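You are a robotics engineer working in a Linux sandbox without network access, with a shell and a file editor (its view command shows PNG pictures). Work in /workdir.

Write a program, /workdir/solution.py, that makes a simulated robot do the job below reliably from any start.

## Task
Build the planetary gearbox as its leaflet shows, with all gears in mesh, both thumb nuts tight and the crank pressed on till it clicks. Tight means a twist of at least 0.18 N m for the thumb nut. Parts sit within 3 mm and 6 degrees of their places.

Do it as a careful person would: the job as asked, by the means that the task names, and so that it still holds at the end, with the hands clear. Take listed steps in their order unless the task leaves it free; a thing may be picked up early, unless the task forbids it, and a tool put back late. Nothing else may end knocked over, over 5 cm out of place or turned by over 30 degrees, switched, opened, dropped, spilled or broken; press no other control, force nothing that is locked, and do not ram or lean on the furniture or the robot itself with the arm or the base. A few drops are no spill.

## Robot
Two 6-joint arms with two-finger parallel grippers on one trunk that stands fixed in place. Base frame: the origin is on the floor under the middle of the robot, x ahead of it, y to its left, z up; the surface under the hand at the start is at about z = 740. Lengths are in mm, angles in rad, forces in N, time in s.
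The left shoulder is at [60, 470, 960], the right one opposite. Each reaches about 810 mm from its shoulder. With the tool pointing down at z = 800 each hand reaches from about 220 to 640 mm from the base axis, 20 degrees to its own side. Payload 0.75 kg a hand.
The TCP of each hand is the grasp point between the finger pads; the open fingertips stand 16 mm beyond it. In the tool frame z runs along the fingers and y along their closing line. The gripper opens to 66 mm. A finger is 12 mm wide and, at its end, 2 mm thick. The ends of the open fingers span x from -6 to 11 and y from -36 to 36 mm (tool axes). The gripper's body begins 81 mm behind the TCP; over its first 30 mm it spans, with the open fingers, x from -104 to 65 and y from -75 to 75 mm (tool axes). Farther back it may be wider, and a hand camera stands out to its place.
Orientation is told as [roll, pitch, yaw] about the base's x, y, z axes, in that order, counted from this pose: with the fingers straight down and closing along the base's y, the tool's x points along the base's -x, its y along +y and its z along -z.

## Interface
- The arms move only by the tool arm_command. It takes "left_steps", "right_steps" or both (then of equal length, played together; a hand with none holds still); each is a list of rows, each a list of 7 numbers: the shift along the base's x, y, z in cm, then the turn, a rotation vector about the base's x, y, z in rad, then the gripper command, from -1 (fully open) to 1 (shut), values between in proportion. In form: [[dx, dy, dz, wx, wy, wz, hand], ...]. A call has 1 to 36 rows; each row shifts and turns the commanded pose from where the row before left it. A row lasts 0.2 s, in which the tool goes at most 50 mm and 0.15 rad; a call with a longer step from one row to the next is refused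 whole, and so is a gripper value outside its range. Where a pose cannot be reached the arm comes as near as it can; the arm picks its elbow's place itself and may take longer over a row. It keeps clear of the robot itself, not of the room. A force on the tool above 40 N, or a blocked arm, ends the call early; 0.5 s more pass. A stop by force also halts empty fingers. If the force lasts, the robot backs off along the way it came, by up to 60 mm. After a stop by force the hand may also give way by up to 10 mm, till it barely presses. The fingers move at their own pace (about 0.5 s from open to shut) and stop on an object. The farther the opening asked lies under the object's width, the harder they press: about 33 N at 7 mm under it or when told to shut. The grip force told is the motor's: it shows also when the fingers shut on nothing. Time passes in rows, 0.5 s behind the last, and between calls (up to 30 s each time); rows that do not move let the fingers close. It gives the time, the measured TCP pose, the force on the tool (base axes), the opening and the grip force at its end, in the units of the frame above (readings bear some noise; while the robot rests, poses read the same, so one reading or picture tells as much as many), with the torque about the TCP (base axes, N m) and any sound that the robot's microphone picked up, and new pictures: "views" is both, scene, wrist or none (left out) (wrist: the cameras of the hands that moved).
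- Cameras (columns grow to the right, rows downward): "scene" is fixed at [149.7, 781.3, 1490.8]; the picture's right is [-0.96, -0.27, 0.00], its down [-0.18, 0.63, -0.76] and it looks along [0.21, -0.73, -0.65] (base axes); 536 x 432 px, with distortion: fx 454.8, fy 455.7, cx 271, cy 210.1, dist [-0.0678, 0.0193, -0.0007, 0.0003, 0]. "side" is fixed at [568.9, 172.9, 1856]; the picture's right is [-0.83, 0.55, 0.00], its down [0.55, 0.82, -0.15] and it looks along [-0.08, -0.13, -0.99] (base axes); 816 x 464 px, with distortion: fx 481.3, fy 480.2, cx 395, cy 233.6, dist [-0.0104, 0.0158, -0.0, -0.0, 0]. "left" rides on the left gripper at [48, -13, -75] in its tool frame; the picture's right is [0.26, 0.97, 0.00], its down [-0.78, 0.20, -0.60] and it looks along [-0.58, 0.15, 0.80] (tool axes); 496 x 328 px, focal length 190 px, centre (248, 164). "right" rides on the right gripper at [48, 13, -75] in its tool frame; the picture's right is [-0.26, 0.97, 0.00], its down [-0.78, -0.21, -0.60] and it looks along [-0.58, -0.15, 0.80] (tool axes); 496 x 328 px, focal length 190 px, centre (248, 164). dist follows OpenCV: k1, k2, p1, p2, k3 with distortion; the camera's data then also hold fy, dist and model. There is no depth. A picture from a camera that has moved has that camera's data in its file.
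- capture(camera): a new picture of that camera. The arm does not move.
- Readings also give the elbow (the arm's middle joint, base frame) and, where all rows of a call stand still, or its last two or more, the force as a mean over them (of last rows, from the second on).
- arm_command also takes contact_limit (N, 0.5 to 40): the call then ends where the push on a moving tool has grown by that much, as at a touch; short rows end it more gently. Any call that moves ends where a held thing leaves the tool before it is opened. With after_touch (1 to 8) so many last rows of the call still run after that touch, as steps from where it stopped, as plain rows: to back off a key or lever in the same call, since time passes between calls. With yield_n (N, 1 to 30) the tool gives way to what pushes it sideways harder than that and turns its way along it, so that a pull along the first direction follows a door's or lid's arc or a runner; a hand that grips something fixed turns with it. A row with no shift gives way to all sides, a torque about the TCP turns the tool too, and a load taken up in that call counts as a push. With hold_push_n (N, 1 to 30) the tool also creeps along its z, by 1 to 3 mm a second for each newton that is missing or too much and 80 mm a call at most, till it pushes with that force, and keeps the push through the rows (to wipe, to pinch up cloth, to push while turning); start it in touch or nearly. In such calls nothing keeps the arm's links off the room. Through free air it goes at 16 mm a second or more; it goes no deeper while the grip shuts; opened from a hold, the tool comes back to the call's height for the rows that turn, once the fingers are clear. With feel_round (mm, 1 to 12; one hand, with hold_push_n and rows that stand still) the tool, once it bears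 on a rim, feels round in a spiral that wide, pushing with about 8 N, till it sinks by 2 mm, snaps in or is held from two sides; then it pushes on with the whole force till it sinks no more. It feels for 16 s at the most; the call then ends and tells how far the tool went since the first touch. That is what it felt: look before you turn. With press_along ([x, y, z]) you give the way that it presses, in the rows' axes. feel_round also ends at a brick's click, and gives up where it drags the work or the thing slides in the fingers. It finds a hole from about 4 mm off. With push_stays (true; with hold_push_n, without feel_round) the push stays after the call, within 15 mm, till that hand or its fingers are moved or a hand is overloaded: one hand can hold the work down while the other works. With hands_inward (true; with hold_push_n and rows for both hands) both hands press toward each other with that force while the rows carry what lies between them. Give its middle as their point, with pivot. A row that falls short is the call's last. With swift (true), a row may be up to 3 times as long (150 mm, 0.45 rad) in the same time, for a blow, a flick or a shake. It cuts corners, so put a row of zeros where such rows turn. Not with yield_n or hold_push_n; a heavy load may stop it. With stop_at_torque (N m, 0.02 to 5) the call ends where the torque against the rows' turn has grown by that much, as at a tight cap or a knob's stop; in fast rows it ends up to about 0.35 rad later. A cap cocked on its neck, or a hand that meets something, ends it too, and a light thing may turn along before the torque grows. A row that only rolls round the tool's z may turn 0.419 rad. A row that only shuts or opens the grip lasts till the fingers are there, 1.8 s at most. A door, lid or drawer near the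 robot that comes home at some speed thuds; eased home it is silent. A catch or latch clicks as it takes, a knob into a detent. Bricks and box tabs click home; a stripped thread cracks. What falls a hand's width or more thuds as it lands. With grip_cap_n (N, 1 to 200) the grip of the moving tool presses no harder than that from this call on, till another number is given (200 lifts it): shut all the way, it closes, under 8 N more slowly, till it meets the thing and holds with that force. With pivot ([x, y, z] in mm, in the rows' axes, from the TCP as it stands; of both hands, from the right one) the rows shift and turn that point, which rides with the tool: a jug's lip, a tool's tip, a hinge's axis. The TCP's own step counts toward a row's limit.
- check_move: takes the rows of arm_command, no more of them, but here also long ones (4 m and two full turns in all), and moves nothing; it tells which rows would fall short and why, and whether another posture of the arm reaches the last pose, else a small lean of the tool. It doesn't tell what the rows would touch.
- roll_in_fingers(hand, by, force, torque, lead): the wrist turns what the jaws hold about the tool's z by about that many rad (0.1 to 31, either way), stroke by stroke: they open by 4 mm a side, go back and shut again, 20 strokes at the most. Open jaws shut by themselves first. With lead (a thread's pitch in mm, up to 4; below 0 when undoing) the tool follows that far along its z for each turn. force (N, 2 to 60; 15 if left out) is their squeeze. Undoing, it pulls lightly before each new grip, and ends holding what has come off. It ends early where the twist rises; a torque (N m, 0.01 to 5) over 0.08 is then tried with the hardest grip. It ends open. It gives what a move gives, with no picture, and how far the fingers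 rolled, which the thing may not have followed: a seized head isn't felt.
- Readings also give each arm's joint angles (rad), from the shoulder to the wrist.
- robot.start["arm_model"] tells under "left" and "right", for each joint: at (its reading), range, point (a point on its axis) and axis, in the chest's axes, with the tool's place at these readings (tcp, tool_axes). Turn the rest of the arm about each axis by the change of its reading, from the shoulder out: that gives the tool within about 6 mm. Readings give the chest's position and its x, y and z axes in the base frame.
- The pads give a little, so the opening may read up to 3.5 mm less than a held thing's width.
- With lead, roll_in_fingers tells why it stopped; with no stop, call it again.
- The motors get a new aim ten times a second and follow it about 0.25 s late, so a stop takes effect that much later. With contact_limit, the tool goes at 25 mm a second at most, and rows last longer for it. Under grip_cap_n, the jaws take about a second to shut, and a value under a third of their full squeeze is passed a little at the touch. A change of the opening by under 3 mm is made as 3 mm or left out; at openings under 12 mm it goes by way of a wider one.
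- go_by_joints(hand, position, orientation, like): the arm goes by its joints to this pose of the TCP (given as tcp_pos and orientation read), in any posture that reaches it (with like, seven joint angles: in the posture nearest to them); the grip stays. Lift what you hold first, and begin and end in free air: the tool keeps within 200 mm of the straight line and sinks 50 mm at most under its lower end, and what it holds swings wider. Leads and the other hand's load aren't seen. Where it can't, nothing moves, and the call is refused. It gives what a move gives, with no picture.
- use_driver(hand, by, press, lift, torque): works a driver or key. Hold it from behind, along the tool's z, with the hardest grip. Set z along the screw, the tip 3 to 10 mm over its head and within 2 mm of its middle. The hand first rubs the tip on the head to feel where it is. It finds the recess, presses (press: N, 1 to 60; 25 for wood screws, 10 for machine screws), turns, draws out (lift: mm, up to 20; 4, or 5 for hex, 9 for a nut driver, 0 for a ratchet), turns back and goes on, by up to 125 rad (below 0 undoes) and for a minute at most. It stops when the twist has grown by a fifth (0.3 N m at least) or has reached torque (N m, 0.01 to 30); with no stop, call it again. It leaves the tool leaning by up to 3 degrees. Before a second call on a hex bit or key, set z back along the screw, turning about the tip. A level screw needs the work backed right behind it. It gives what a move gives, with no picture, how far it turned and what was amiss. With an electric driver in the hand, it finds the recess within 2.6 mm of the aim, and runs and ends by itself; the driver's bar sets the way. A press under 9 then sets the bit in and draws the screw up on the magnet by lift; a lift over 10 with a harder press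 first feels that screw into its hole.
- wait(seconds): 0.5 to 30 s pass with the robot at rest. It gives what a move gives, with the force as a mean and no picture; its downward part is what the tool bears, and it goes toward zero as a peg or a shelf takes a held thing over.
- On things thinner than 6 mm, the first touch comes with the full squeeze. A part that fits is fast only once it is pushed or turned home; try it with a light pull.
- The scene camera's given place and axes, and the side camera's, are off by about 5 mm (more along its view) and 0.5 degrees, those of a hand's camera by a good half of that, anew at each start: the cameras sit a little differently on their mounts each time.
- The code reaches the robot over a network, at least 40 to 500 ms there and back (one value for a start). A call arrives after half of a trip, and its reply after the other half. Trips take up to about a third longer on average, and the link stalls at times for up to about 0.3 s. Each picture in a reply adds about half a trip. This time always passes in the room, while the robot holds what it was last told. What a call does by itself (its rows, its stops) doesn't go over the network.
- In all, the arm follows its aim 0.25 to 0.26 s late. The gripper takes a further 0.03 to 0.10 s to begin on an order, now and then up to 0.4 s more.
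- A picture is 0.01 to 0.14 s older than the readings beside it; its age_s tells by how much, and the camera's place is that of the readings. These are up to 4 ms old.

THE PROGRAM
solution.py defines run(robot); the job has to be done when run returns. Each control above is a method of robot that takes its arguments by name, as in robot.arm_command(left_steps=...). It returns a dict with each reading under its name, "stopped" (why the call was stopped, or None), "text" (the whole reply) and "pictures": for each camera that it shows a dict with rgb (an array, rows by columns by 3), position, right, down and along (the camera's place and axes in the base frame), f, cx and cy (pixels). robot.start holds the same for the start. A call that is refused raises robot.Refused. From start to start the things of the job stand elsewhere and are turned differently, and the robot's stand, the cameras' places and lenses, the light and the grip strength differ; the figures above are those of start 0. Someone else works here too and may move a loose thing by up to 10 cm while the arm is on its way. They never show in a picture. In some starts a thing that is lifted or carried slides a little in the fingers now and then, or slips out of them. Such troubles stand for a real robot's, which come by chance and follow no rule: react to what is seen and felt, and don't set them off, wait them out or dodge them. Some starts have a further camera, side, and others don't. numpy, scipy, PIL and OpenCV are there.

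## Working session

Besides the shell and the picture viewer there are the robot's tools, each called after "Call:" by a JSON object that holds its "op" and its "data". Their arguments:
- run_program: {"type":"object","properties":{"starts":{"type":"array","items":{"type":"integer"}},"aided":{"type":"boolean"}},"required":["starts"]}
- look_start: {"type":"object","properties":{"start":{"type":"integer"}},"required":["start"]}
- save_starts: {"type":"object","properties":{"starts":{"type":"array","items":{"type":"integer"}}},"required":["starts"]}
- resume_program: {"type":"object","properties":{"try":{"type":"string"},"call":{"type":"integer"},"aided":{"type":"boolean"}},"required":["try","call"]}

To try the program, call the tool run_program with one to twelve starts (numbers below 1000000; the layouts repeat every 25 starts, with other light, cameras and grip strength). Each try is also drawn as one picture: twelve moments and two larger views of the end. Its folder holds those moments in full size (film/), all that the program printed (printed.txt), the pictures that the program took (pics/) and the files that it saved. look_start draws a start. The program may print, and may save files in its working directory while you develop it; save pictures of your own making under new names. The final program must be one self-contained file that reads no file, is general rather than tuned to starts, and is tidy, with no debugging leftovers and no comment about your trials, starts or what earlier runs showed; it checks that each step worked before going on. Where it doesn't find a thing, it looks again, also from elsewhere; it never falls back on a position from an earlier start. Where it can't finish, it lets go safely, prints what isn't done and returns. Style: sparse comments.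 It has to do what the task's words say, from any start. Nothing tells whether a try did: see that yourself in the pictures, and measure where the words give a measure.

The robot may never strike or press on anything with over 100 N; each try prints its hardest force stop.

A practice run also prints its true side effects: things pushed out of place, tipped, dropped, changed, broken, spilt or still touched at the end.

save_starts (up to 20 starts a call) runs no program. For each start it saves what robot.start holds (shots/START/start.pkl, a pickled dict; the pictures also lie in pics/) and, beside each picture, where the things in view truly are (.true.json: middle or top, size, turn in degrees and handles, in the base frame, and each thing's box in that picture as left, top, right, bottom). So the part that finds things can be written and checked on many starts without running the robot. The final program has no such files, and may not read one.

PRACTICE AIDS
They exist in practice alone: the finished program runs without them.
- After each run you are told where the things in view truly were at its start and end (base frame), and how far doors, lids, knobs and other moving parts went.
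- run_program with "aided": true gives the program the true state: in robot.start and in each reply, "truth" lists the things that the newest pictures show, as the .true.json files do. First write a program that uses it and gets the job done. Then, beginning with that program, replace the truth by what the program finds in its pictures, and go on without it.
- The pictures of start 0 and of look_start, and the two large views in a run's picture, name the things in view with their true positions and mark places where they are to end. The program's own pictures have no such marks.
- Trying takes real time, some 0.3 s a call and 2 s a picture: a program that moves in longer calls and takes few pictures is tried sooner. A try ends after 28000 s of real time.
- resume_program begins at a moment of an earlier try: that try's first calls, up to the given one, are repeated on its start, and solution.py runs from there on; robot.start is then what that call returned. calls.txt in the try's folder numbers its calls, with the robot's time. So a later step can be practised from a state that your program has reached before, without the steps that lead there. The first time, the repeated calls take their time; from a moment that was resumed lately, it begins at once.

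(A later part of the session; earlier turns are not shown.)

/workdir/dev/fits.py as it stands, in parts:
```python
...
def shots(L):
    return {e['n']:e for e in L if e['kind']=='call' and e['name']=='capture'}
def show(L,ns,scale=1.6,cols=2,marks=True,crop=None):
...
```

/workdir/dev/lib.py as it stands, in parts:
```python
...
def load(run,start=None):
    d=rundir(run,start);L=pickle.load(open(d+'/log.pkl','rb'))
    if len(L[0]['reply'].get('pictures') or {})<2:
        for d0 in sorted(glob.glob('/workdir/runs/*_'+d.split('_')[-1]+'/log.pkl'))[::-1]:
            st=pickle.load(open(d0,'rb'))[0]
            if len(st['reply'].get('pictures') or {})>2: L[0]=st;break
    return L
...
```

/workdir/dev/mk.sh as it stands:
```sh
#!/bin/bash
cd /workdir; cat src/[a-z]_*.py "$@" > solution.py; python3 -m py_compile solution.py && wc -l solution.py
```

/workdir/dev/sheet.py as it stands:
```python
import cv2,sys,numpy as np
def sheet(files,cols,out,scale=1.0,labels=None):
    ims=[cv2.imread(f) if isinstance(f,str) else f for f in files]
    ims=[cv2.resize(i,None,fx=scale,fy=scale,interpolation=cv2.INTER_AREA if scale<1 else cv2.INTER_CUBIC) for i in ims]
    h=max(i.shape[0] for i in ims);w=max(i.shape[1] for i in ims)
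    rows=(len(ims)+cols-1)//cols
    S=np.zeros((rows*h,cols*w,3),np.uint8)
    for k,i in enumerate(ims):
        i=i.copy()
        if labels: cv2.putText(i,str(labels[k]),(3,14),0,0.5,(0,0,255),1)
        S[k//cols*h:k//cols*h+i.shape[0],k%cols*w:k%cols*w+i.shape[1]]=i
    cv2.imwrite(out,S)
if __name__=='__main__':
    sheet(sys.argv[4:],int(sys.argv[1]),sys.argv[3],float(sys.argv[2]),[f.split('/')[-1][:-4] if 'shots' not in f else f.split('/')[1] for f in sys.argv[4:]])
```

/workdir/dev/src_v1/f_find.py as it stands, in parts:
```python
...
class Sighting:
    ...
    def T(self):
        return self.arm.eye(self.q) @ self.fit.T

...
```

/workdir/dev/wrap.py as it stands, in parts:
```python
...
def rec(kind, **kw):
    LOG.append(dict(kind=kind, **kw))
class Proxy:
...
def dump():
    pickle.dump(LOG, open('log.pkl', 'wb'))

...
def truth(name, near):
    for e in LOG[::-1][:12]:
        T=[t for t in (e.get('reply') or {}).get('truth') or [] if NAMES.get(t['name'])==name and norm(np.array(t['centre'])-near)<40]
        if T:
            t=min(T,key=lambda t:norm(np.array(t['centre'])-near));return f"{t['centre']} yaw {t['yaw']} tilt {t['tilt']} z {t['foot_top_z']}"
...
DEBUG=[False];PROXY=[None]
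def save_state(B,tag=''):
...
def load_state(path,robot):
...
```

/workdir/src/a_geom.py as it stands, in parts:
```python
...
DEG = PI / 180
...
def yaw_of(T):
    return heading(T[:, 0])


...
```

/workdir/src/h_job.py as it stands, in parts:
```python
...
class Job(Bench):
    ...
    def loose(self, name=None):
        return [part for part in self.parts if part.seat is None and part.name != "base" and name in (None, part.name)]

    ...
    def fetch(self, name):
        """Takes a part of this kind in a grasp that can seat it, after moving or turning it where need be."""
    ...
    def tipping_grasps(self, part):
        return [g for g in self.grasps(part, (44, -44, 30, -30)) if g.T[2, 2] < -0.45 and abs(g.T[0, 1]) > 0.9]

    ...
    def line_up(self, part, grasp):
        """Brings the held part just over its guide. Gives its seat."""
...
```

```bash
cd /workdir && cat src/h_job.py dev/wrap.py dev/t4.py dev/t5.py dev/t6.py dev/dry.py
```

```text
# ---------------------------------------------------------------- the job

ORDER = ["bearing", "green", "ring", *["planet"] * 3, "red", "ring", *["planet"] * 3, "sun", "bridge", "nut", "nut", "crank"]
# The height of each part's underside on the base, and how far above it the part first meets its guide.
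SEAT = dict(bearing=[10], green=[19], ring=[31, 51], planet=[36] * 3 + [56] * 3, red=[36], sun=[56], bridge=[71], nut=[79, 79], crank=[82])
ENTRY = dict(bearing=[55], green=[46], ring=[61, 41], planet=[15] * 6, red=[29], sun=[14], bridge=[21], nut=[13, 13], crank=[14])
DROP = dict(planet=4.0)
PLATE = np.array([78.0, 55.0])


class Job(Bench):
    @property
    def base(self):
        bases = self.named("base")
        if not bases:
            raise Trouble("the base wasn't found")
        return bases[0]

    def built(self, name):
        return [part for part in self.named(name) if part.seat is not None]

    def loose(self, name=None):
        return [part for part in self.parts if part.seat is None and part.name != "base" and name in (None, part.name)]

    # ------------------------------------------------ bringing the base within reach of both arms

    def home_cost(self, T):
        """Zero where both arms reach the post from above, and an arm with a nut on its side reaches both studs."""
        sides = {np.sign(nut.T[1, 3]) for nut in self.named("nut")} or {1}
        yaw = min(max(abs(wrap(yaw_of(T) - side * 35 * DEG, PI)) - 22 * DEG, 0) for side in sides)
        return max(norm(T[:2, 3] - [352, 0]) - 15, 0) / 20 + yaw / (10 * DEG)

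    @staticmethod
    def way(A, B, steps):
        turn = wrap(yaw_of(B) - yaw_of(A))
        return [flat_pose(*(A[:2, 3] + s * (B - A)[:2, 3]), yaw=yaw_of(A) + s * turn) for s in np.linspace(0, 1, steps)]

    def in_the_way(self, goal):
        way, found = self.way(self.base.T, goal, 9), []
        for part in self.loose():
            points = part.points[::5]
            gaps = [(np.abs(apply(inv(T), points)[:, :2]) - PLATE).max(1).min() for T in way]
            if (gaps < np.r_[0, 8, np.full(6, 14), 22]).any():
                found.append(part)
        return found

    def plan_base(self):
        """The next move of the base: its grasp, its goal and the parts that lie in the way."""
        base, plans = self.base, []
        grasps = self.grasps(base, LEANS)
        for x, y, yaw in itertools.product((345, 352, 359), (-7, 0, 7), np.arange(-170, 181, 10) * DEG):
            goal = flat_pose(x, y, yaw=yaw)
            turn = abs(wrap(yaw - yaw_of(base.T)))
            if turn < 100 * DEG:
                blockers, home = self.in_the_way(goal), self.home_cost(goal)
                plans.append((len(blockers) + 0.3 * turn + (home + 3) * (home > 0) + norm([x - 352, y]) / 30, goal, blockers))
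        for _, goal, blockers in sorted(plans, key=lambda plan: plan[0]):
            for grasp in grasps:
                if all(grasp.arm.room(shifted(T, 40 * UP) @ grasp.T) > 0.03 for T in self.way(base.T, goal, 5)[:0:-1]):
                    return grasp, goal, blockers
        raise Trouble("the base is out of reach")

    def bring_base(self):
        for _ in range(14):
            if self.home_cost(self.base.T) < 0.5:
                self.base.seat = np.eye(4)
                return
            grasp, goal, blockers = self.plan_base()
            if blockers:
                keep_out = [apply(T, self.base.shape.skin * [1.08, 1.1, 1]) for T in self.way(self.base.T, goal, 9)]
                movable = [part for part in blockers if self.grasps(part, LEANS)] or blockers
                self.move_aside(movable[0], self.grasps, keep_out)
            else:
                self.move_base(grasp, goal)
        raise Trouble("the base couldn't be brought within reach")

    def move_base(self, grasp, goal):
        """Carries the base by its post, just off the table."""
        base, arm = self.base, grasp.arm
        self.pick(base, grasp)
        lag, way = arm.lag.copy(), self.way(base.T, goal, 6)
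        for T in [way[0]] * 2 + way + [goal]:
            arm.go(shifted(T, 7 * UP) @ inv(arm.carried), pace=10)
        arm.lag = lag
        arm.go(goal @ inv(arm.carried), pace=3, free=False)
        base.T = arm.tool @ arm.carried
        base.T = flat_pose(*base.T[:2, 3], yaw=yaw_of(base.T))
        self.let_go(arm, grasp.opening, 70)
        if not self.inspect(arm, base):
            raise Trouble("the base isn't where it was put")

    # ------------------------------------------------ seats

    def seats(self, name):
        """The poses on the base that the next part of this kind may take."""
        level = len(self.built(name))
        z, turns = SEAT[name][level], np.arange(0, 360, 30) * DEG
        if name in ("ring", "bridge"):
            return [flat_pose(0, 0, z, yaw) for yaw in (0, PI)]
        if name == "nut":
            far = np.sign(self.base.T[0, 0])
            return [flat_pose((-far if level else far) * STUD_X, 0, z, yaw) for yaw in turns]
        if name in ("red", "sun"):
            carrier = self.built("green" if name == "red" else "red")[0]
            return [flat_pose(0, 0, z, 4 * yaw_of(carrier.seat) + yaw) for yaw in turns]
        if name == "planet":
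            carrier = self.built("green" if level < 3 else "red")[0]
            pins = [yaw_of(carrier.seat) + k * 2 * PI / 3 for k in range(3)]
            free = [a for a in pins if all(norm(p.seat[:3, 3] - polar(PIN_R, a) - z * UP) > 15 for p in self.built(name))]
            return [flat_pose(*polar(PIN_R, a)[:2], z, 15 * DEG - 2 * a + yaw) for a in free for yaw in turns]
        return [flat_pose(0, 0, z, yaw) for yaw in turns]

    def best_seat(self, part, arm, hold, opening):
        """The cost and the pose of the handiest seat for a part with the tool at hold."""
        others = self.obstacles(self.base.middle, [part])
        rise = ENTRY[part.name][len(self.built(part.name))] + 25
        return min(((self.reach_cost(arm, self.base.T @ shifted(seat, DROP.get(part.name, 0) * UP) @ hold, opening, others, rise, 0.2), seat)
                    for seat in self.seats(part.name)), key=lambda pair: pair[0])

    def plan_fit(self, parts):
        """The best way to take one of these parts straight to its seat: the part and its grasp, or None."""
        plans = []
        for part in parts:
            grasps = [] if part.rest else self.grasps(part)
            for arm in self.arms:
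                for grasp in [g for g in grasps if g.arm is arm][:1 if PERIOD[part.name] < 1 else 6]:
                    plans.append((grasp.cost + self.best_seat(part, arm, grasp.T, grasp.width + 5)[0], part, grasp))
        cost, *plan = min(plans, key=lambda plan: plan[0], default=[np.inf])
        return plan if cost < np.inf else None

    def fetch(self, name):
        """Takes a part of this kind in a grasp that can seat it, after moving or turning it where need be."""
        for _ in range(5):
            parts = self.loose(name)
            if not parts:
                raise Trouble(f"the {name} wasn't found")
            plan = self.plan_fit(parts)
            if plan:
                self.pick(*plan)
                return plan
            part = min(parts, key=lambda p: min((g.cost for g in self.grasps(p, LEANS)), default=np.inf))
            if not part.rest:
                self.move_aside(part, lambda p: self.plan_fit([p]))
            elif self.tipping_grasps(part):
                self.tip_up(part)
            else:
                self.move_aside(part, self.tipping_grasps)
        raise Trouble(f"the {name} can't be taken to its seat")

    def tipping_grasps(self, part):
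        return [g for g in self.grasps(part, (44, -44, 30, -30)) if g.T[2, 2] < -0.45 and abs(g.T[0, 1]) > 0.9]

    def tip_up(self, part):
        """Turns the crank from its side onto its underside."""
        side = np.sign(RESTS[part.name][part.rest][2, 1])
        tips = [side * a * DEG for a in (0, 8, 17)]
        grasp, T = self.plan_move(part, self.tipping_grasps(part), (), lambda p: self.plan_fit([p]), tips)
        self.pick(part, grasp)
        self.put(grasp.arm, T, grasp.opening)
        part.lay(flat_pose(*part.T[:2, 3], yaw=yaw_of(part.T)), 0)
        if not self.inspect(grasp.arm, part):
            raise Trouble("the crank didn't stand up")

    # ------------------------------------------------ fitting

    def place_all(self, T):
        for part in self.parts:
            if part.seat is not None:
                part.T = T @ part.seat

    def locate(self, arm, reaches=(5, 3, 2)):
        """Refits the gearbox, the turn of its top carrier and the held part, from one picture."""
        pic = arm.look()
        back = inv(pic.eye)
        if arm.held:
            self.check_hold(arm, pic)
        built = [part for part in self.parts if part.seat is not None]
        fixed = [part for part in built if part.name in ("base", "ring", "bridge")]

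        def screens(without):
            return [(p.shape, back @ p.T) for p in built + [arm.held] if p and p not in without]
        level = back @ flat_pose(*self.base.T[:3, 3], yaw_of(self.base.T))
        fit = fit_pose(pic, [(p.shape, p.seat) for p in fixed], level, [6, 6, 2, 0.008, 0.008, 0.1], screens(fixed), reaches)
        if fit.score < 0.3:
            raise Trouble("the base isn't where it was")
        self.place_all(pic.eye @ fit.T)
        for carrier in (self.built("red") or self.built("green"))[:1 - len(self.built("bridge"))]:
            fit = fit_pose(pic, [(carrier.shape, np.eye(4))], back @ carrier.T, [0.3, 0.3, 0.3, 0.003, 0.003, 0.1], screens([carrier]), reaches)
            if fit.score > 0.3:
                carrier.seat = flat_pose(*carrier.seat[:3, 3], yaw_of(inv(back @ self.base.T) @ fit.T))
        self.place_all(self.base.T)

    def nearest_seat(self, name, seat):
        return min(self.seats(name), key=lambda other: norm(offset(seat, other) * [1, 1, 1, 30, 30, 30]))

    def line_up(self, part, grasp):
        """Brings the held part just over its guide. Gives its seat."""
        arm, entry = grasp.arm, ENTRY[part.name][len(self.built(part.name))]
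        cost, seat = self.best_seat(part, arm, inv(arm.carried), grasp.width + 5)

        def target(height):
            return shifted(self.base.T @ seat, (entry + height) * UP) @ inv(arm.carried)
        self.travel(arm, target(25))
        self.locate(arm, (8, 4, 2))
        for height in (12, 4, 4):
            seat = self.nearest_seat(part.name, seat)
            arm.go(target(height), pace=8)
            arm.settle(target(height), *((0.4, 1.5) if height < 5 else (1.5, 3)))
            self.locate(arm)
        seat = self.nearest_seat(part.name, seat)
        arm.settle(target(4), 0.4, 1.5)
        return seat

    def fit(self, name):
        part, grasp = self.fetch(name)
        arm = grasp.arm
        seat = self.line_up(part, grasp)
        T = self.base.T @ shifted(seat, DROP.get(name, 0) * UP) @ inv(arm.carried)
        short = self.lower(arm, T)
        self.report(part, seat, short)
        if short > 4:
            self.locate(arm)
            arm.play([], still=5, hold_push_n=5, feel_round=4)
            arm.forget_aim()
            short = -arm.miss(T)[2]
            print(arm.reply["text"][:300])
            self.report(part, seat, short)
            self.locate(arm)
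        if short > 4:
            raise Trouble(f"the {name} doesn't go in")
        part.seat, part.T = seat, self.base.T @ seat
        self.let_go(arm, grasp.width + 5, TABLE + 115 - part.T[2, 3])
        self.locate(arm)

    # ------------------------------------------------ nuts and crank

    def regrip(self, arm, nut, angle):
        """Takes a nut on its stud anew, with the wrist turned back to that angle. Gives the wrist's own drag."""
        def target():
            return arm.rolled(pose(apply(self.base.T, [*nut.seat[:2, 3], 87 + TIP]), DOWN), angle)
        arm.relax()
        arm.open_to(39)
        arm.held = None
        arm.go(shifted(arm.tool, 4 * UP))
        arm.go(shifted(target(), 4 * UP))
        drag = -arm.twist
        self.locate(arm)
        arm.settle(target(), 0.6, 1.2)
        arm.relax(target())
        arm.open_to(0)
        if abs(arm.width - 24.5) > 4:
            raise Trouble("the nut wasn't gripped")
        return drag

    def screw_down(self, arm, nut):
        drags = []
        stopped = arm.roll(2.5 - arm.side * arm.q[5], stop_at_torque=0.12)
        for _ in range(20):
            drags.append(self.regrip(arm, nut, -2.5))
            self.say(arm, nut, f'grip {drags[-1]:.2f}')
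            if stopped and self.tighten(arm, np.mean(drags)):
                return
            stopped = arm.roll(2.5 - arm.side * arm.q[5], still=0, stop_at_torque=0.12)
            self.say(arm, nut, 'fwd')
        raise Trouble("the nut doesn't get tight")

    def tighten(self, arm, drag):
        """Turns on in small steps, and tells whether the nut took enough twist."""
        peak = 0.0
        for step in range(30):
            arm.roll(0.03, still=2)
            twist = arm.twist - drag
            print(round(twist, 2), end=' ')
            peak = max(peak, twist)
            if peak > 0.27 or twist < peak - 0.12 or (step > 5 and peak < 0.08):
                break
        return peak > 0.22


# ======== dev only ========
import pickle, time, os, traceback, sys
np.set_printoptions(precision=2, suppress=True, linewidth=200)
LOG = []
def rec(kind, **kw):
    LOG.append(dict(kind=kind, **kw))
class Proxy:
    def __init__(s, robot):
        s._r, s.start, s.Refused, s.n, s.truth, s.t = robot, robot.start, robot.Refused, 0, {}, 0
    def __getattr__(s, name):
        f = getattr(s._r, name)
        def call(**kw):
            r = f(**kw); s.n += 1; s.t = r.get('t', s.t)
            rec('call', name=name, args=kw, reply=r, n=s.n)
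            return r
        return call
_go = Arm.go
def go(self, *poses, **kw):
    b = dict(q0=self.q.copy(), aim0=self.aim.copy(), lag=self.lag.copy(), want=self.solve(poses[-1]))
    out = _go(self, *poses, **kw)
    rec('go', hand=self.name, q=self.q.copy(), aim=self.aim.copy(), miss=self.tool[:3, 3] - poses[-1][:3, 3], free=kw.get('free', True) and not out, **b)
    return out
Arm.go = go
def dump():
    pickle.dump(LOG, open('log.pkl', 'wb'))

NAMES={'gearbox base':'base','thrust bearing':'bearing','pulley carrier':'green','geared carrier':'red','ring gear':'ring','planet gear':'planet','sun gear':'sun','bridge bar':'bridge','thumb nut':'nut','hand crank':'crank'}
def truth(name, near):
    for e in LOG[::-1][:12]:
        T=[t for t in (e.get('reply') or {}).get('truth') or [] if NAMES.get(t['name'])==name and norm(np.array(t['centre'])-near)<40]
        if T:
            t=min(T,key=lambda t:norm(np.array(t['centre'])-near));return f"{t['centre']} yaw {t['yaw']} tilt {t['tilt']} z {t['foot_top_z']}"
_fit=fit_pose
def fit_pose(pic, parts, T, spread, screens=(), *a, **kw):
    f=_fit(pic, parts, T, spread, screens, *a, **kw)
    nm=lambda s:next((n for n in SHAPES if SHAPES[n] is s),'?')
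    if DEBUG[0]: rec('fit',n=PROXY[0].n,who=sys._getframe(1).f_code.co_name,parts=[(nm(s),p) for s,p in parts],T0=T,T=f.T,score=f.score,share=f.share,count=f.count,info=f.info,spread=spread,screens=[(nm(s),p) for s,p in screens],eye=pic.eye if pic.arm else None,mount=pic.arm.mount if pic.arm else None)
    return f
DEBUG=[False];PROXY=[None]
def save_state(B,tag=''):
    keep=B.robot
    class P(pickle.Pickler):
        def persistent_id(s,o):
            if o is keep: return 'robot'
            if isinstance(o,Shape): return next(n for n in SHAPES if SHAPES[n] is o)
        def reducer_override(s,o):
            if type(o).__name__ in CLASSES and type(o) is globals()[type(o).__name__]:
                return dict,([('__cls',type(o).__name__)],),None,None,iter((k,v) for k,v in o.__dict__.items() if k!='reply')
            return NotImplemented
    P(open(f'state{keep.n}.pkl','wb')).dump(B)
CLASSES=('Bench','Job','Arm','Part','Sighting','Fit','Grasp')
def load_state(path,robot):
    class U(pickle.Unpickler):
        def persistent_load(s,i): return robot if i=='robot' else SHAPES[i]
    memo={}
    def fix(o):
        if id(o) in memo: return memo[id(o)][1]
        if isinstance(o,dict) and '__cls' in o:
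            n=object.__new__(globals()[o['__cls']]);memo[id(o)]=(o,n)
            for k,v in o.items():
                if k!='__cls': setattr(n,k,fix(v))
            return n
        if isinstance(o,list): return [fix(v) for v in o]
        if isinstance(o,tuple): return tuple(fix(v) for v in o)
        if isinstance(o,dict): return {k:fix(v) for k,v in o.items()}
        return o
    return fix(U(open(path,'rb')).load())
def report(self, part, seat, short):
    a=next(a for a in self.arms if a.held is part)
    print('  ',part.name,a.name,'n',self.robot.n,'short',round(short,1),'miss',a.miss(self.base.T@seat@inv(a.carried))[:2],'F',a.force,'w',a.width)
Job.report=report
def tr(B,name,near):
    B.robot.capture(camera='scene');return truth(name,near)
def run(robot):
    robot=PROXY[0]=Proxy(robot);rec('start',reply=robot.start)
    try:
        B=Job(robot);B.survey();DEBUG[0]=True;print('surveyed',robot.n,len(B.parts))
        for k in range(3):
            try: B.bring_base();break
            except Trouble as e: print('trouble',e);B.search()
        print('base',robot.n,B.base.T[:3,3],yaw_of(B.base.T)/DEG,truth('base',B.base.middle));save_state(B)
        for name in ORDER[:7]:
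            for k in range(3):
                try: B.fit(name);break
                except Trouble as e:
                    print('trouble',e)
                    if any(a.held for a in B.arms): return
                    B.search()
            p=B.built(name)[-1];print(name,robot.n,p.middle,truth(name,p.middle));save_state(B)
    finally: dump()
def report(self, part, seat, short):
    a=next(a for a in self.arms if a.held is part)
    print('  ',part.name,a.name,'n',self.robot.n,'short',round(short,1),'miss',a.miss(self.base.T@seat@inv(a.carried))[:2],'F',a.force,'w',a.width)
Job.report=report
def run(robot):
    robot=PROXY[0]=Proxy(robot);rec('start',reply=robot.start)
    try:
        B=load_state(STATE,robot);DEBUG[0]=True;robot.n=int(STATE.split('state')[-1][:-4])
        FIX(B)
        for name in ORDER[sum(p.seat is not None for p in B.parts)-1:UPTO]:
            for k in range(3):
                try: B.fit(name);break
                except Trouble as e:
                    print('trouble',e)
                    if any(a.held for a in B.arms): return
                    B.search()
            p=B.built(name)[-1];print(name,robot.n,p.middle,truth(name,p.middle));save_state(B)
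    finally: dump()
def info(r): return [l for l in r['text'].split('\n') if not l.startswith(('left','right','chest'))]
def say(B,a,part,tag):
    if tag!='fwd': print(tag,B.robot.n,(truth('nut',part.middle) or '')[:35],'base',(B.base.T[:2,3]).round(1),round(yaw_of(B.base.T)/DEG,1),a.width,end=' ')
    else: print('| q5 %.2f tw %.2f'%(a.q[5],a.twist),(a.reply['stopped'] or '')[30:90])
Job.say=say
def report(self, part, seat, short):
    a=next(a for a in self.arms if a.held is part)
    print('  ',part.name,a.name,'n',self.robot.n,'short',round(short,1),'miss',a.miss(self.base.T@seat@inv(a.carried))[:2],'F',a.force,'w',a.width)
Job.report=report
def run(robot):
    robot=PROXY[0]=Proxy(robot);rec('start',reply=robot.start)
    try:
        B=load_state('/workdir/runs/017_start13/state673.pkl',robot);DEBUG[0]=True;robot.n=673
        a=next(a for a in B.arms if a.held);part=a.held
        seat=B.nearest_seat('nut',inv(B.base.T)@a.tool@a.carried)
        for k in range(2):
            print('short',B.lower(a,B.base.T@shifted(seat,6*UP)@inv(a.carried)));part.seat=seat
            B.screw_down(a,part);a.relax();B.let_go(a,39);B.locate(a);print('\ndone',robot.n,truth('nut',part.middle));save_state(B)
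            if k==0:
                part,grasp=B.fetch('nut');a=grasp.arm;seat=B.line_up(part,grasp)
    finally: dump()
exec(open('/workdir/dev/lib.py').read());exec(open('/workdir/dev/layouts.py').read())
st=pickle.load(open('/workdir/shots/0/start.pkl','rb'))
class Dry(Job):
    def pick(s,part,g):
        g.arm.held,g.arm.carried=part,inv(g.T);s.ev.append(f"{part.name[:2]}{g.arm.name[0].upper()}"+(f"{g.lean/DEG:.0f}" if g.lean else ''))
    def put(s,arm,T,o): arm.held.T=T;arm.held=None;s.ev[-1]='('+s.ev[-1]+')'
    def inspect(s,*a): return True
    def move_base(s,g,goal): s.base.T=goal;s.ev.append(f"[base{g.arm.name[0]}{g.lean/DEG:.0f} {yaw_of(goal)/DEG:.0f}]")
    def fit(s,name):
        part,g=s.fetch(name);c,seat=s.best_seat(part,g.arm,g.T,g.width+5)
        part.seat,part.T=seat,s.base.T@seat;g.arm.held=None
        if c+g.cost>8: s.ev[-1]+=f'!{g.cost:.0f}+{c:.0f}'
def crank_true(s):
    for s2 in (s,s+25):
        for f in glob.glob(f'/workdir/shots/{s2}/pics/*.true.json'):
            for t in json.load(open(f))['things']:
                if t['name']=='hand crank': return t
if __name__=='__main__':
  for k in map(int,sys.argv[1:]):
    B=Dry(Fake(st));B.ev=[];t0=time.time()
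    for n,T in layout(k):
        if n=='crank':
            t=crank_true(k);F=flat_pose(*t['centre'][:2],yaw=t['yaw']*DEG)
            B.parts.append(Part(n,F@pose([-15,10,0]),2))
        else: B.parts.append(Part(n,T))
    rng=np.random.default_rng(k)
    for n in ('crank','nut'):
      while len(B.named(n))<COUNT[n]:
        F=flat_pose(rng.uniform(290,640),rng.uniform(-300,300),yaw=rng.uniform(0,6.3));p=Part(n,F,2*(n=='crank'))
        if min(norm(q.points[::3,None,:2]-p.points[None,::9,:2],axis=2).min() for q in B.parts)>25 and not any(overlap(q.name,q.T,n,F) for q in B.parts): B.parts.append(p)
    B.leaflet=apply(flat_pose(735,0),[[0.55*z-3,y,z] for y in np.arange(-220,221,8) for z in np.arange(0,270,12)])
    try:
        B.bring_base()
        for n in ORDER:
            if B.loose(n): B.fit(n)
            else: B.ev.append('-'+n)
    except (Trouble,IndexError) as e: B.ev.append('FAIL '+str(e))
    print(k,len(B.parts),f'{time.time()-t0:.0f}s',' '.join(B.ev),flush=True)
```

```bash
cd /workdir && ls runs/022_start13 runs/022_start13/film start0/pics; cat dev/lib.py dev/layouts.py dev/fits.py dev/dims3.py; python3 - <<'E'
import json
d=json.load(open('/workdir/shots/0/pics/000_scene.true.json'))
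print(d.keys())
for t in d['things']: print({k:v for k,v in t.items() if k!='box'})
E
```

```text
runs/022_start13:
calls.txt
film
film.png
log.pkl
pics
printed.txt
solution.py
state1003.pkl
state799.pkl

runs/022_start13/film:
00_1139s.png
01_1201s.png
02_1265s.png
03_1332s.png
04_1403s.png
05_1477s.png
06_1477s.png
07_1558s.png
08_1642s.png
09_1737s.png
10_1829s.png
11_1890s.png

start0/pics:
000_left.json
000_left.png
000_right.json
000_right.png
000_scene.json
000_scene.png
000_side.json
000_side.png
import sys,glob,pickle,os,time,json
sys.path.insert(0,'/workdir/dev')
exec(''.join(open(f).read() for f in sorted(glob.glob('/workdir/src/[a-z]_*.py'))))
from sheet import sheet
np.set_printoptions(precision=2,suppress=True,linewidth=200)
_s=open('/workdir/dev/ov.py').read()
exec(_s[_s.index('NAMES='):_s.index('def dark_free')])
def rundir(run,start=None): return sorted(glob.glob(f'/workdir/runs/{int(run):03d}_start'+('*' if start is None else str(start))))[0]
def load(run,start=None):
    d=rundir(run,start);L=pickle.load(open(d+'/log.pkl','rb'))
    if len(L[0]['reply'].get('pictures') or {})<2:
        for d0 in sorted(glob.glob('/workdir/runs/*_'+d.split('_')[-1]+'/log.pkl'))[::-1]:
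            st=pickle.load(open(d0,'rb'))[0]
            if len(st['reply'].get('pictures') or {})>2: L[0]=st;break
    return L
class Fake:
    def __init__(s,start): s.start=start
def replay(L):
    """arms and the pictures they took"""
    st=L[0]['reply'];arms={h:Arm(Fake(st),h) for h in('left','right')}
    for h,a in arms.items(): a.find_mount([st['pictures'][h]])
    pics=[]
    for e in L:
        if e['kind']=='call':
            r=e['reply']
            if 'left_tcp_pos' in r:
                for a in arms.values(): a.take(r)
            for h in arms:
                if h in (r.get('pictures') or {}):
                    p=arms[h].view(r['pictures'][h]);p.truth=r.get('truth');p.n=e['n'];pics.append(p)
    return arms,pics
def masked(pic):
    im=pic.raw[:,:,::-1].astype(np.uint8).copy()
    cs,_=cv2.findContours((pic.free<.5).astype(np.uint8),cv2.RETR_LIST,cv2.CHAIN_APPROX_SIMPLE)
    cv2.drawContours(im,cs,-1,(255,0,255),1);return im
def layout(s):
    T={}
    for s2 in (s,s+25):
        got={}
        for f in glob.glob(f'/workdir/shots/{s2}/pics/*.true.json'):
            for t in json.load(open(f))['things']:
                if t['name'] in NAMES: got[(t['name'],tuple(t['centre']))]=t
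        if len(got)>len(T): T=got
    return [(NAMES[t['name']],true_pose(t)[1] if t['tilt']<10 else flat_pose(*t['centre'][:2])) for t in T.values()]
exec(open('/workdir/dev/lib.py').read())
def shots(L):
    return {e['n']:e for e in L if e['kind']=='call' and e['name']=='capture'}
def show(L,ns,scale=1.6,cols=2,marks=True,crop=None):
    S=shots(L);ims=[];lab=[]
    for n in ns:
        e=S[n];h=e['args']['camera'];pic=Picture(e['reply']['pictures'][h])
        items=[(SHAPES[nm],f['T']@p) for f in L if f['kind']=='fit' and f['n']==n and f['who'] in('locate','check_hold','sight','seated') for nm,p in f['parts']] if marks else []
        im=overlay(pic,items,box=scale)
        if crop: im=im[int(crop[1]*scale):int(crop[3]*scale),int(crop[0]*scale):int(crop[2]*scale)]
        ims.append(im);lab.append(n)
    sheet(ims,cols,'/workdir/dev/v/a.png',labels=lab)
def table(L,a=0,b=9999):
    for f in L:
        if f['kind']=='fit' and a<=f['n']<=b and f['who'] in('locate','check_hold'):
            W=f['eye']@f['T'] if f['who']=='locate' else f['mount']@f['T'];d=offset(f['T0'],f['T'])
            print(f['n'],f['who'][:5],f['parts'][0][0],'sc %.2f sh %.2f n%d'%(f['score'],f['share'],f['count']),W[:3,3],'yaw %.1f'%(yaw_of(W)/DEG),'d',d[:3],d[3:]/DEG)
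if __name__=='__main__':
    r=sys.argv[1].split(':');L=load(*r)
    if sys.argv[2]=='t': table(L,*map(int,sys.argv[3:]))
    else: show(L,list(map(int,sys.argv[3:])),marks=sys.argv[2]=='m')
exec(open('/workdir/dev/lib.py').read())
def observations(runs,name,who=None,minshare=0.3):
    O=[]
    for r in runs:
        L=load(*r);arms,pics=replay(L);P={p.n:p for p in pics if p.arm}
        best={}
        for f in L:
            if f['kind']=='fit' and f['parts'][0][0]==name and len(f['parts'])==1 and f['n'] in P and f['share']>minshare and f['score']>0.4 and (who is None or f['who'] in who) and norm(f['T'][:3,3])<260:
                k=(f['n'],*(f['T'][:3,3]/10).round())
                if k not in best or f['score']>best[k]['score']: best[k]=f
        O+=[dict(f,pic=P[f['n']]) for f in best.values()]
    return O
def optimise(name,keys,O,steps=(1.0,0.4,0.2),spread=[3,3,5,.02,.02,.05]):
    def ev(DD,refit=False):
        S=build(name,DD);tot=0
        for o in O:
            f=fit_pose(o['pic'],[(S,o['parts'][0][1])],o['T'],spread,[(SHAPES[n],T) for n,T in o['screens']],reaches=(4,2) if refit else (2,))
            if refit:o['T']=f.T
            tot+=f.score
        return tot/len(O)
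    for st in steps:
        ev(D,True);cur=ev(D)
        for k in keys:
            s=st*(0.06 if 'phase' in k else 1)
            for sg in(1,-1):
                moved=False
                while True:
                    v=ev({**D,k:D[k]+sg*s})
                    if v>cur+0.0004: cur=v;D[k]+=sg*s;moved=True
                    else: break
                if moved: break
        print(name,len(O),round(cur,3),{k:round(D[k],2) for k in keys},flush=True)
    SHAPES[name]=build(name,D)
dict_keys(['time_s', 'things'])
{'name': 'gearbox base', 'centre': [432.0, 120.0, 786.0], 'size': [156.0, 110.0, 92.0], 'yaw': -90.0, 'tilt': 0, 'foot_top_z': [740.0, 832.0]}
{'name': 'thrust bearing', 'centre': [404.0, -177.0, 744.0], 'size': [24.0, 24.0, 9.0], 'yaw': -72.0, 'tilt': 0, 'foot_top_z': [740.0, 749.0]}
{'name': 'pulley carrier', 'centre': [567.0, -28.0, 755.0], 'size': [61.0, 70.0, 30.0], 'yaw': -41.0, 'tilt': 0, 'foot_top_z': [740.0, 770.0]}
{'name': 'geared carrier', 'centre': [349.0, -84.0, 756.0], 'size': [61.0, 70.0, 33.0], 'yaw': -170.0, 'tilt': 0, 'foot_top_z': [740.0, 773.0]}
{'name': 'ring gear', 'centre': [511.0, 329.0, 750.0], 'size': [141.0, 108.0, 20.0], 'yaw': -87.0, 'tilt': 0, 'foot_top_z': [740.0, 760.0]}
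{'name': 'ring gear', 'centre': [329.0, 327.0, 750.0], 'size': [141.0, 108.0, 20.0], 'yaw': 179.0, 'tilt': 0, 'foot_top_z': [740.0, 760.0]}
{'name': 'planet gear', 'centre': [304.0, -246.0, 747.0], 'size': [34.0, 34.0, 14.0], 'yaw': 129.0, 'tilt': 0, 'foot_top_z': [740.0, 754.0]}
{'name': 'planet gear', 'centre': [427.0, -34.0, 747.0], 'size': [34.0, 34.0, 14.0], 'yaw': 115.0, 'tilt': 0, 'foot_top_z': [740.0, 754.0]}
{'name': 'planet gear', 'centre': [262.0, -144.0, 747.0], 'size': [34.0, 34.0, 14.0], 'yaw': -36.0, 'tilt': 0, 'foot_top_z': [740.0, 754.0]}
{'name': 'planet gear', 'centre': [700.0, -245.0, 747.0], 'size': [34.0, 34.0, 14.0], 'yaw': 43.0, 'tilt': 0, 'foot_top_z': [740.0, 754.0]}
{'name': 'planet gear', 'centre': [539.0, 105.0, 747.0], 'size': [34.0, 34.0, 14.0], 'yaw': -149.0, 'tilt': 0, 'foot_top_z': [740.0, 754.0]}
{'name': 'planet gear', 'centre': [510.0, -313.0, 747.0], 'size': [34.0, 34.0, 14.0], 'yaw': -107.0, 'tilt': 0, 'foot_top_z': [740.0, 754.0]}
{'name': 'sun gear', 'centre': [266.0, -53.0, 758.0], 'size': [34.0, 34.0, 36.0], 'yaw': -27.0, 'tilt': 0, 'foot_top_z': [740.0, 776.0]}
{'name': 'bridge bar', 'centre': [277.0, 58.0, 744.0], 'size': [144.0, 36.0, 8.0], 'yaw': -34.0, 'tilt': 0, 'foot_top_z': [740.0, 748.0]}
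{'name': 'thumb nut', 'centre': [601.0, 404.0, 747.0], 'size': [26.0, 26.0, 14.0], 'yaw': -176.0, 'tilt': 0, 'foot_top_z': [740.0, 754.0]}
{'name': 'thumb nut', 'centre': [616.0, 120.0, 747.0], 'size': [26.0, 26.0, 14.0], 'yaw': 6.0, 'tilt': 0, 'foot_top_z': [740.0, 754.0]}
```

View /workdir/start0/pics/000_scene.png

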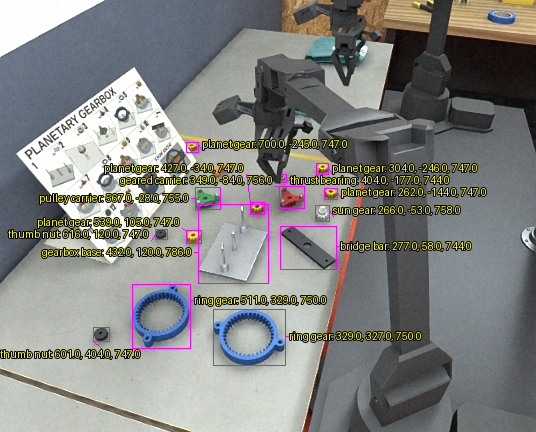

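```bash
cd /workdir && cat > dev/t7.py <<'E'
def info(r): return [l for l in r['text'].split('\n') if not l.startswith(('left','right','chest'))]
def run(robot):
    robot=PROXY[0]=Proxy(robot);rec('start',reply=robot.start)
    try:
        B=load_state('/workdir/runs/022_start13/state1003.pkl',robot);DEBUG[0]=True;robot.n=1003
        part=B.loose('crank')[0];print(part.rest,part.T[:3,3],yaw_of(part.T)/DEG)
        for g in B.tipping_grasps(part): print(g.arm.name,g.lean/DEG,g.width,round(g.cost,1))
        part,grasp=B.fetch('crank');a=grasp.arm;print('fetched',robot.n,a.name,a.width,truth('crank',part.middle))
        seat=B.line_up(part,grasp);print('lined',robot.n,truth('crank',part.middle),part.T[:3,3]);save_state(B)
    finally: dump()
E
dev/mk.sh dev/wrap.py dev/t7.py
```

```text
1613 solution.py
```

Call:
{"op": "resume_program", "data": {"try": "022_start13", "call": 1003, "aided": true}}

```text
start 13: the program ran to its end; ended at 2031 s after 71 calls; force stops 0; side effects: gb crank is still touched; picture: runs/023_start13/film.png
truly, at the start (base frame, mm): gearbox base middle [413.0, 14.0, 786.0], turned 82.0 degrees; thrust bearing middle [542.0, -314.0, 744.0], turned 108.0 degrees; pulley carrier middle [587.0, -77.0, 755.0], turned -160.0 degrees; geared carrier middle [647.0, -373.0, 756.0], turned 57.0 degrees; ring gear middle [533.0, 231.0, 750.0], turned -115.0 degrees; ring gear middle [356.0, 192.0, 750.0], turned -10.0 degrees; planet gear middle [572.0, -260.0, 747.0], turned 17.0 degrees; planet gear middle [406.0, -216.0, 747.0], turned -60.0 degrees; planet gear middle [380.0, -352.0, 747.0], turned 99.0 degrees; planet gear middle [338.0, -183.0, 747.0], turned -160.0 degrees; planet gear middle [473.0, -159.0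, 747.0], turned -129.0 degrees; planet gear middle [313.0, -265.0, 747.0], turned -156.0 degrees; sun gear middle [586.0, -189.0, 758.0], turned 72.0 degrees; bridge bar middle [307.0, 22.0, 744.0], turned -86.0 degrees; thumb nut middle [612.0, 24.0, 747.0], turned 153.0 degrees; thumb nut middle [347.0, 371.0, 747.0], turned -120.0 degrees
truly, at the end (base frame, mm): gearbox base middle [348.0, 14.0, 786.0], turned 48.0 degrees; pulley carrier middle [346.0, 7.0, 774.0], turned -101.0 degrees; geared carrier middle [341.0, 11.0, 792.0], turned -158.0 degrees; ring gear middle [347.0, 13.0, 781.0], turned -131.0 degrees; ring gear middle [347.0, 14.0, 801.0], turned 49.0 degrees; planet gear middle [351.0, 43.0, 803.0], turned 56.0 degrees; planet gear middle [376.0, 24.0, 783.0], turned 92.0 degrees; planet gear middle [320.0, 3.0, 803.0], turned 85.0 degrees; planet gear middle [342.0, -16.0, 783.0], turned -118.0 degrees; planet gear middle [371.0, -4.0, 803.0], turned 147.0 degrees; planet gear middle [325.0, 34.0, 783.0], turned 123.0 degrees; sun gear middle [347.0, 14.0, 814.0], turned -176.0 degrees; bridge bar middle [347.0, 14.0, 815.0], turned -131.0 degrees; thumb nut middle [306.0, -33.0, 826.0], turned 119.0 degrees; thumb nut middle [389.0, 60.0, 826.0], turned 156.0 degrees; hand crank middle [336.0, 2.0, 859.0], turned -132.0 degrees
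2 [ 289.38 -123.5   752.  ] -169.33718320388542
fetched 1057 right 23.0 [331.0, -198.0, 756.0] yaw -171.0 tilt 0 z [740.0, 773.0]
lined 1074 [336.0, 2.0, 859.0] yaw -132.0 tilt 2 z [843.0, 876.0] [346.07  12.61 842.03]
```

```bash
cd /workdir && python3 - <<'E'
exec(open('/workdir/dev/fits.py').read().split("if __name__")[0])
L=load(23)
S=shots(L)
for f in L:
    if f['kind']=='fit': print(f['n'],f['who'],f['parts'][0][0],round(f['score'],2),round(f['share'],2),end=' | ')
print(list(S))
for n,e in S.items():
    t=[t for t in e['reply'].get('truth') or [] if t['name']=='hand crank']
    print(n,t and {k:t[0][k] for k in('centre','yaw','tilt','foot_top_z','size')})
ns=list(S)
show(L,ns[:16],scale=1.0,cols=4)
E
```

```text
1006 sight crank 0.46 0.99 | 1008 sight crank 0.36 0.99 | 1010 sight crank 0.45 0.99 | 1013 check_hold crank 0.49 0.65 | 1020 sight crank 0.42 0.99 | 1022 sight crank 0.53 1.0 | 1026 sight crank 0.55 1.0 | 1033 sight crank 0.52 0.95 | 1036 check_hold crank 0.47 0.79 | 1043 sight crank 0.55 1.0 | 1045 sight crank 0.56 1.0 | 1049 sight crank 0.56 1.0 | 1056 sight crank 0.46 1.0 | 1059 check_hold crank 0.44 0.81 | 1059 locate base 0.62 0.26 | 1062 check_hold crank 0.43 0.82 | 1062 locate base 0.59 0.25 | 1066 check_hold crank 0.44 0.82 | 1066 locate base 0.59 0.25 | 1073 check_hold crank 0.44 0.83 | 1073 locate base 0.59 0.25 | [1006, 1008, 1010, 1013, 1020, 1022, 1026, 1033, 1036, 1043, 1045, 1049, 1056, 1059, 1062, 1066, 1073]
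1006 {'centre': [272.0, -108.0, 750.0], 'yaw': -166.0, 'tilt': 92, 'foot_top_z': [734.0, 766.0], 'size': [54.0, 24.0, 32.0]}
1008 {'centre': [272.0, -108.0, 750.0], 'yaw': -166.0, 'tilt': 92, 'foot_top_z': [734.0, 766.0], 'size': [54.0, 24.0, 32.0]}
1010 {'centre': [272.0, -108.0, 750.0], 'yaw': -166.0, 'tilt': 92, 'foot_top_z': [734.0, 766.0], 'size': [54.0, 24.0, 32.0]}
1013 {'centre': [335.0, -183.0, 776.0], 'yaw': -171.0, 'tilt': 88, 'foot_top_z': [760.0, 792.0], 'size': [54.0, 24.0, 32.0]}
1020 {'centre': [331.0, -184.0, 750.0], 'yaw': -169.0, 'tilt': 90, 'foot_top_z': [735.0, 765.0], 'size': [54.0, 24.0, 32.0]}
1022 {'centre': [331.0, -184.0, 750.0], 'yaw': -169.0, 'tilt': 90, 'foot_top_z': [735.0, 765.0], 'size': [54.0, 24.0, 32.0]}
1026 {'centre': [331.0, -184.0, 750.0], 'yaw': -169.0, 'tilt': 90, 'foot_top_z': [735.0, 765.0], 'size': [54.0, 24.0, 32.0]}
1033 {'centre': [331.0, -184.0, 750.0], 'yaw': -169.0, 'tilt': 90, 'foot_top_z': [735.0, 765.0], 'size': [54.0, 24.0, 32.0]}
1036 {'centre': [334.0, -193.0, 789.0], 'yaw': -171.0, 'tilt': 11, 'foot_top_z': [771.0, 807.0], 'size': [54.0, 24.0, 32.0]}
1043 {'centre': [331.0, -197.0, 756.0], 'yaw': -170.0, 'tilt': 0, 'foot_top_z': [740.0, 772.0], 'size': [54.0, 24.0, 32.0]}
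1045 {'centre': [331.0, -197.0, 756.0], 'yaw': -170.0, 'tilt': 0, 'foot_top_z': [740.0, 772.0], 'size': [54.0, 24.0, 32.0]}
1049 {'centre': [331.0, -197.0, 756.0], 'yaw': -170.0, 'tilt': 0, 'foot_top_z': [740.0, 772.0], 'size': [54.0, 24.0, 32.0]}
1056 {'centre': [331.0, -197.0, 756.0], 'yaw': -170.0, 'tilt': 0, 'foot_top_z': [740.0, 772.0], 'size': [54.0, 24.0, 32.0]}
1059 {'centre': [334.0, 1.0, 875.0], 'yaw': -133.0, 'tilt': 1, 'foot_top_z': [859.0, 892.0], 'size': [54.0, 24.0, 32.0]}
1062 {'centre': [336.0, 2.0, 865.0], 'yaw': -131.0, 'tilt': 1, 'foot_top_z': [849.0, 881.0], 'size': [54.0, 24.0, 32.0]}
1066 {'centre': [336.0, 2.0, 859.0], 'yaw': -131.0, 'tilt': 1, 'foot_top_z': [843.0, 876.0], 'size': [54.0, 24.0, 32.0]}
1073 {'centre': [337.0, 3.0, 860.0], 'yaw': -131.0, 'tilt': 2, 'foot_top_z': [844.0, 877.0], 'size': [54.0, 24.0, 32.0]}
```

View /workdir/dev/v/a.png

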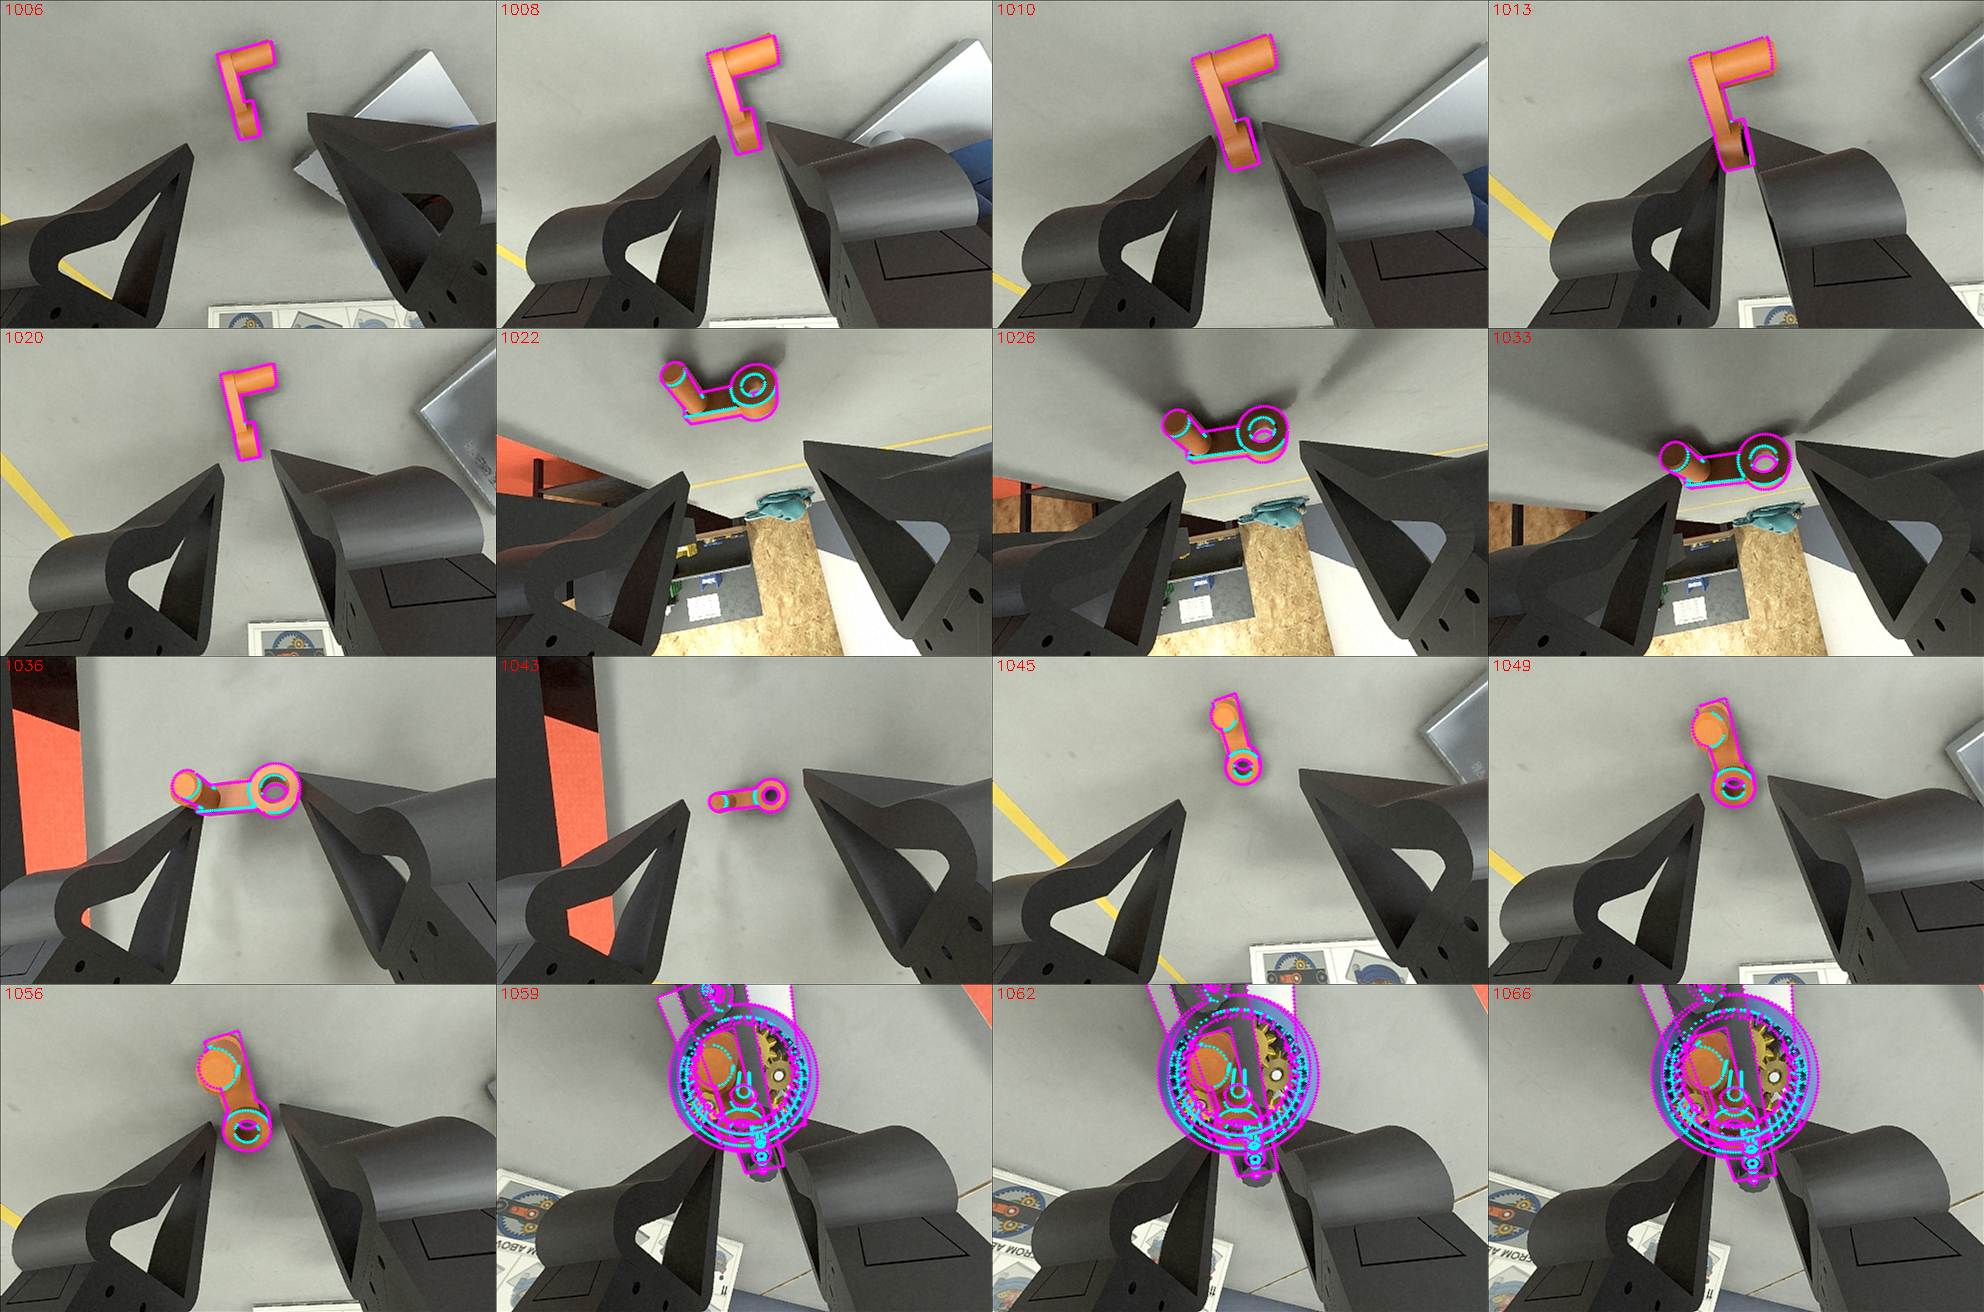

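```bash
cd /workdir && python3 - <<'E'
exec(open('/workdir/dev/fits.py').read().split("if __name__")[0])
L=load(23)
S=shots(L)
ims=[]
for n,c in ((1010,(250,105)),(1033,(240,135)),(1036,(240,135)),(1056,(235,110))):
    im=S[n]['reply']['pictures']['right']['rgb'][c[1]-80:c[1]+80,c[0]-80:c[0]+80,::-1]
    ims.append(cv2.resize(im,None,fx=2.2,fy=2.2,interpolation=cv2.INTER_CUBIC))
sheet(ims,4,'/workdir/dev/v/a.png')
E
```

```text
(no output)
```

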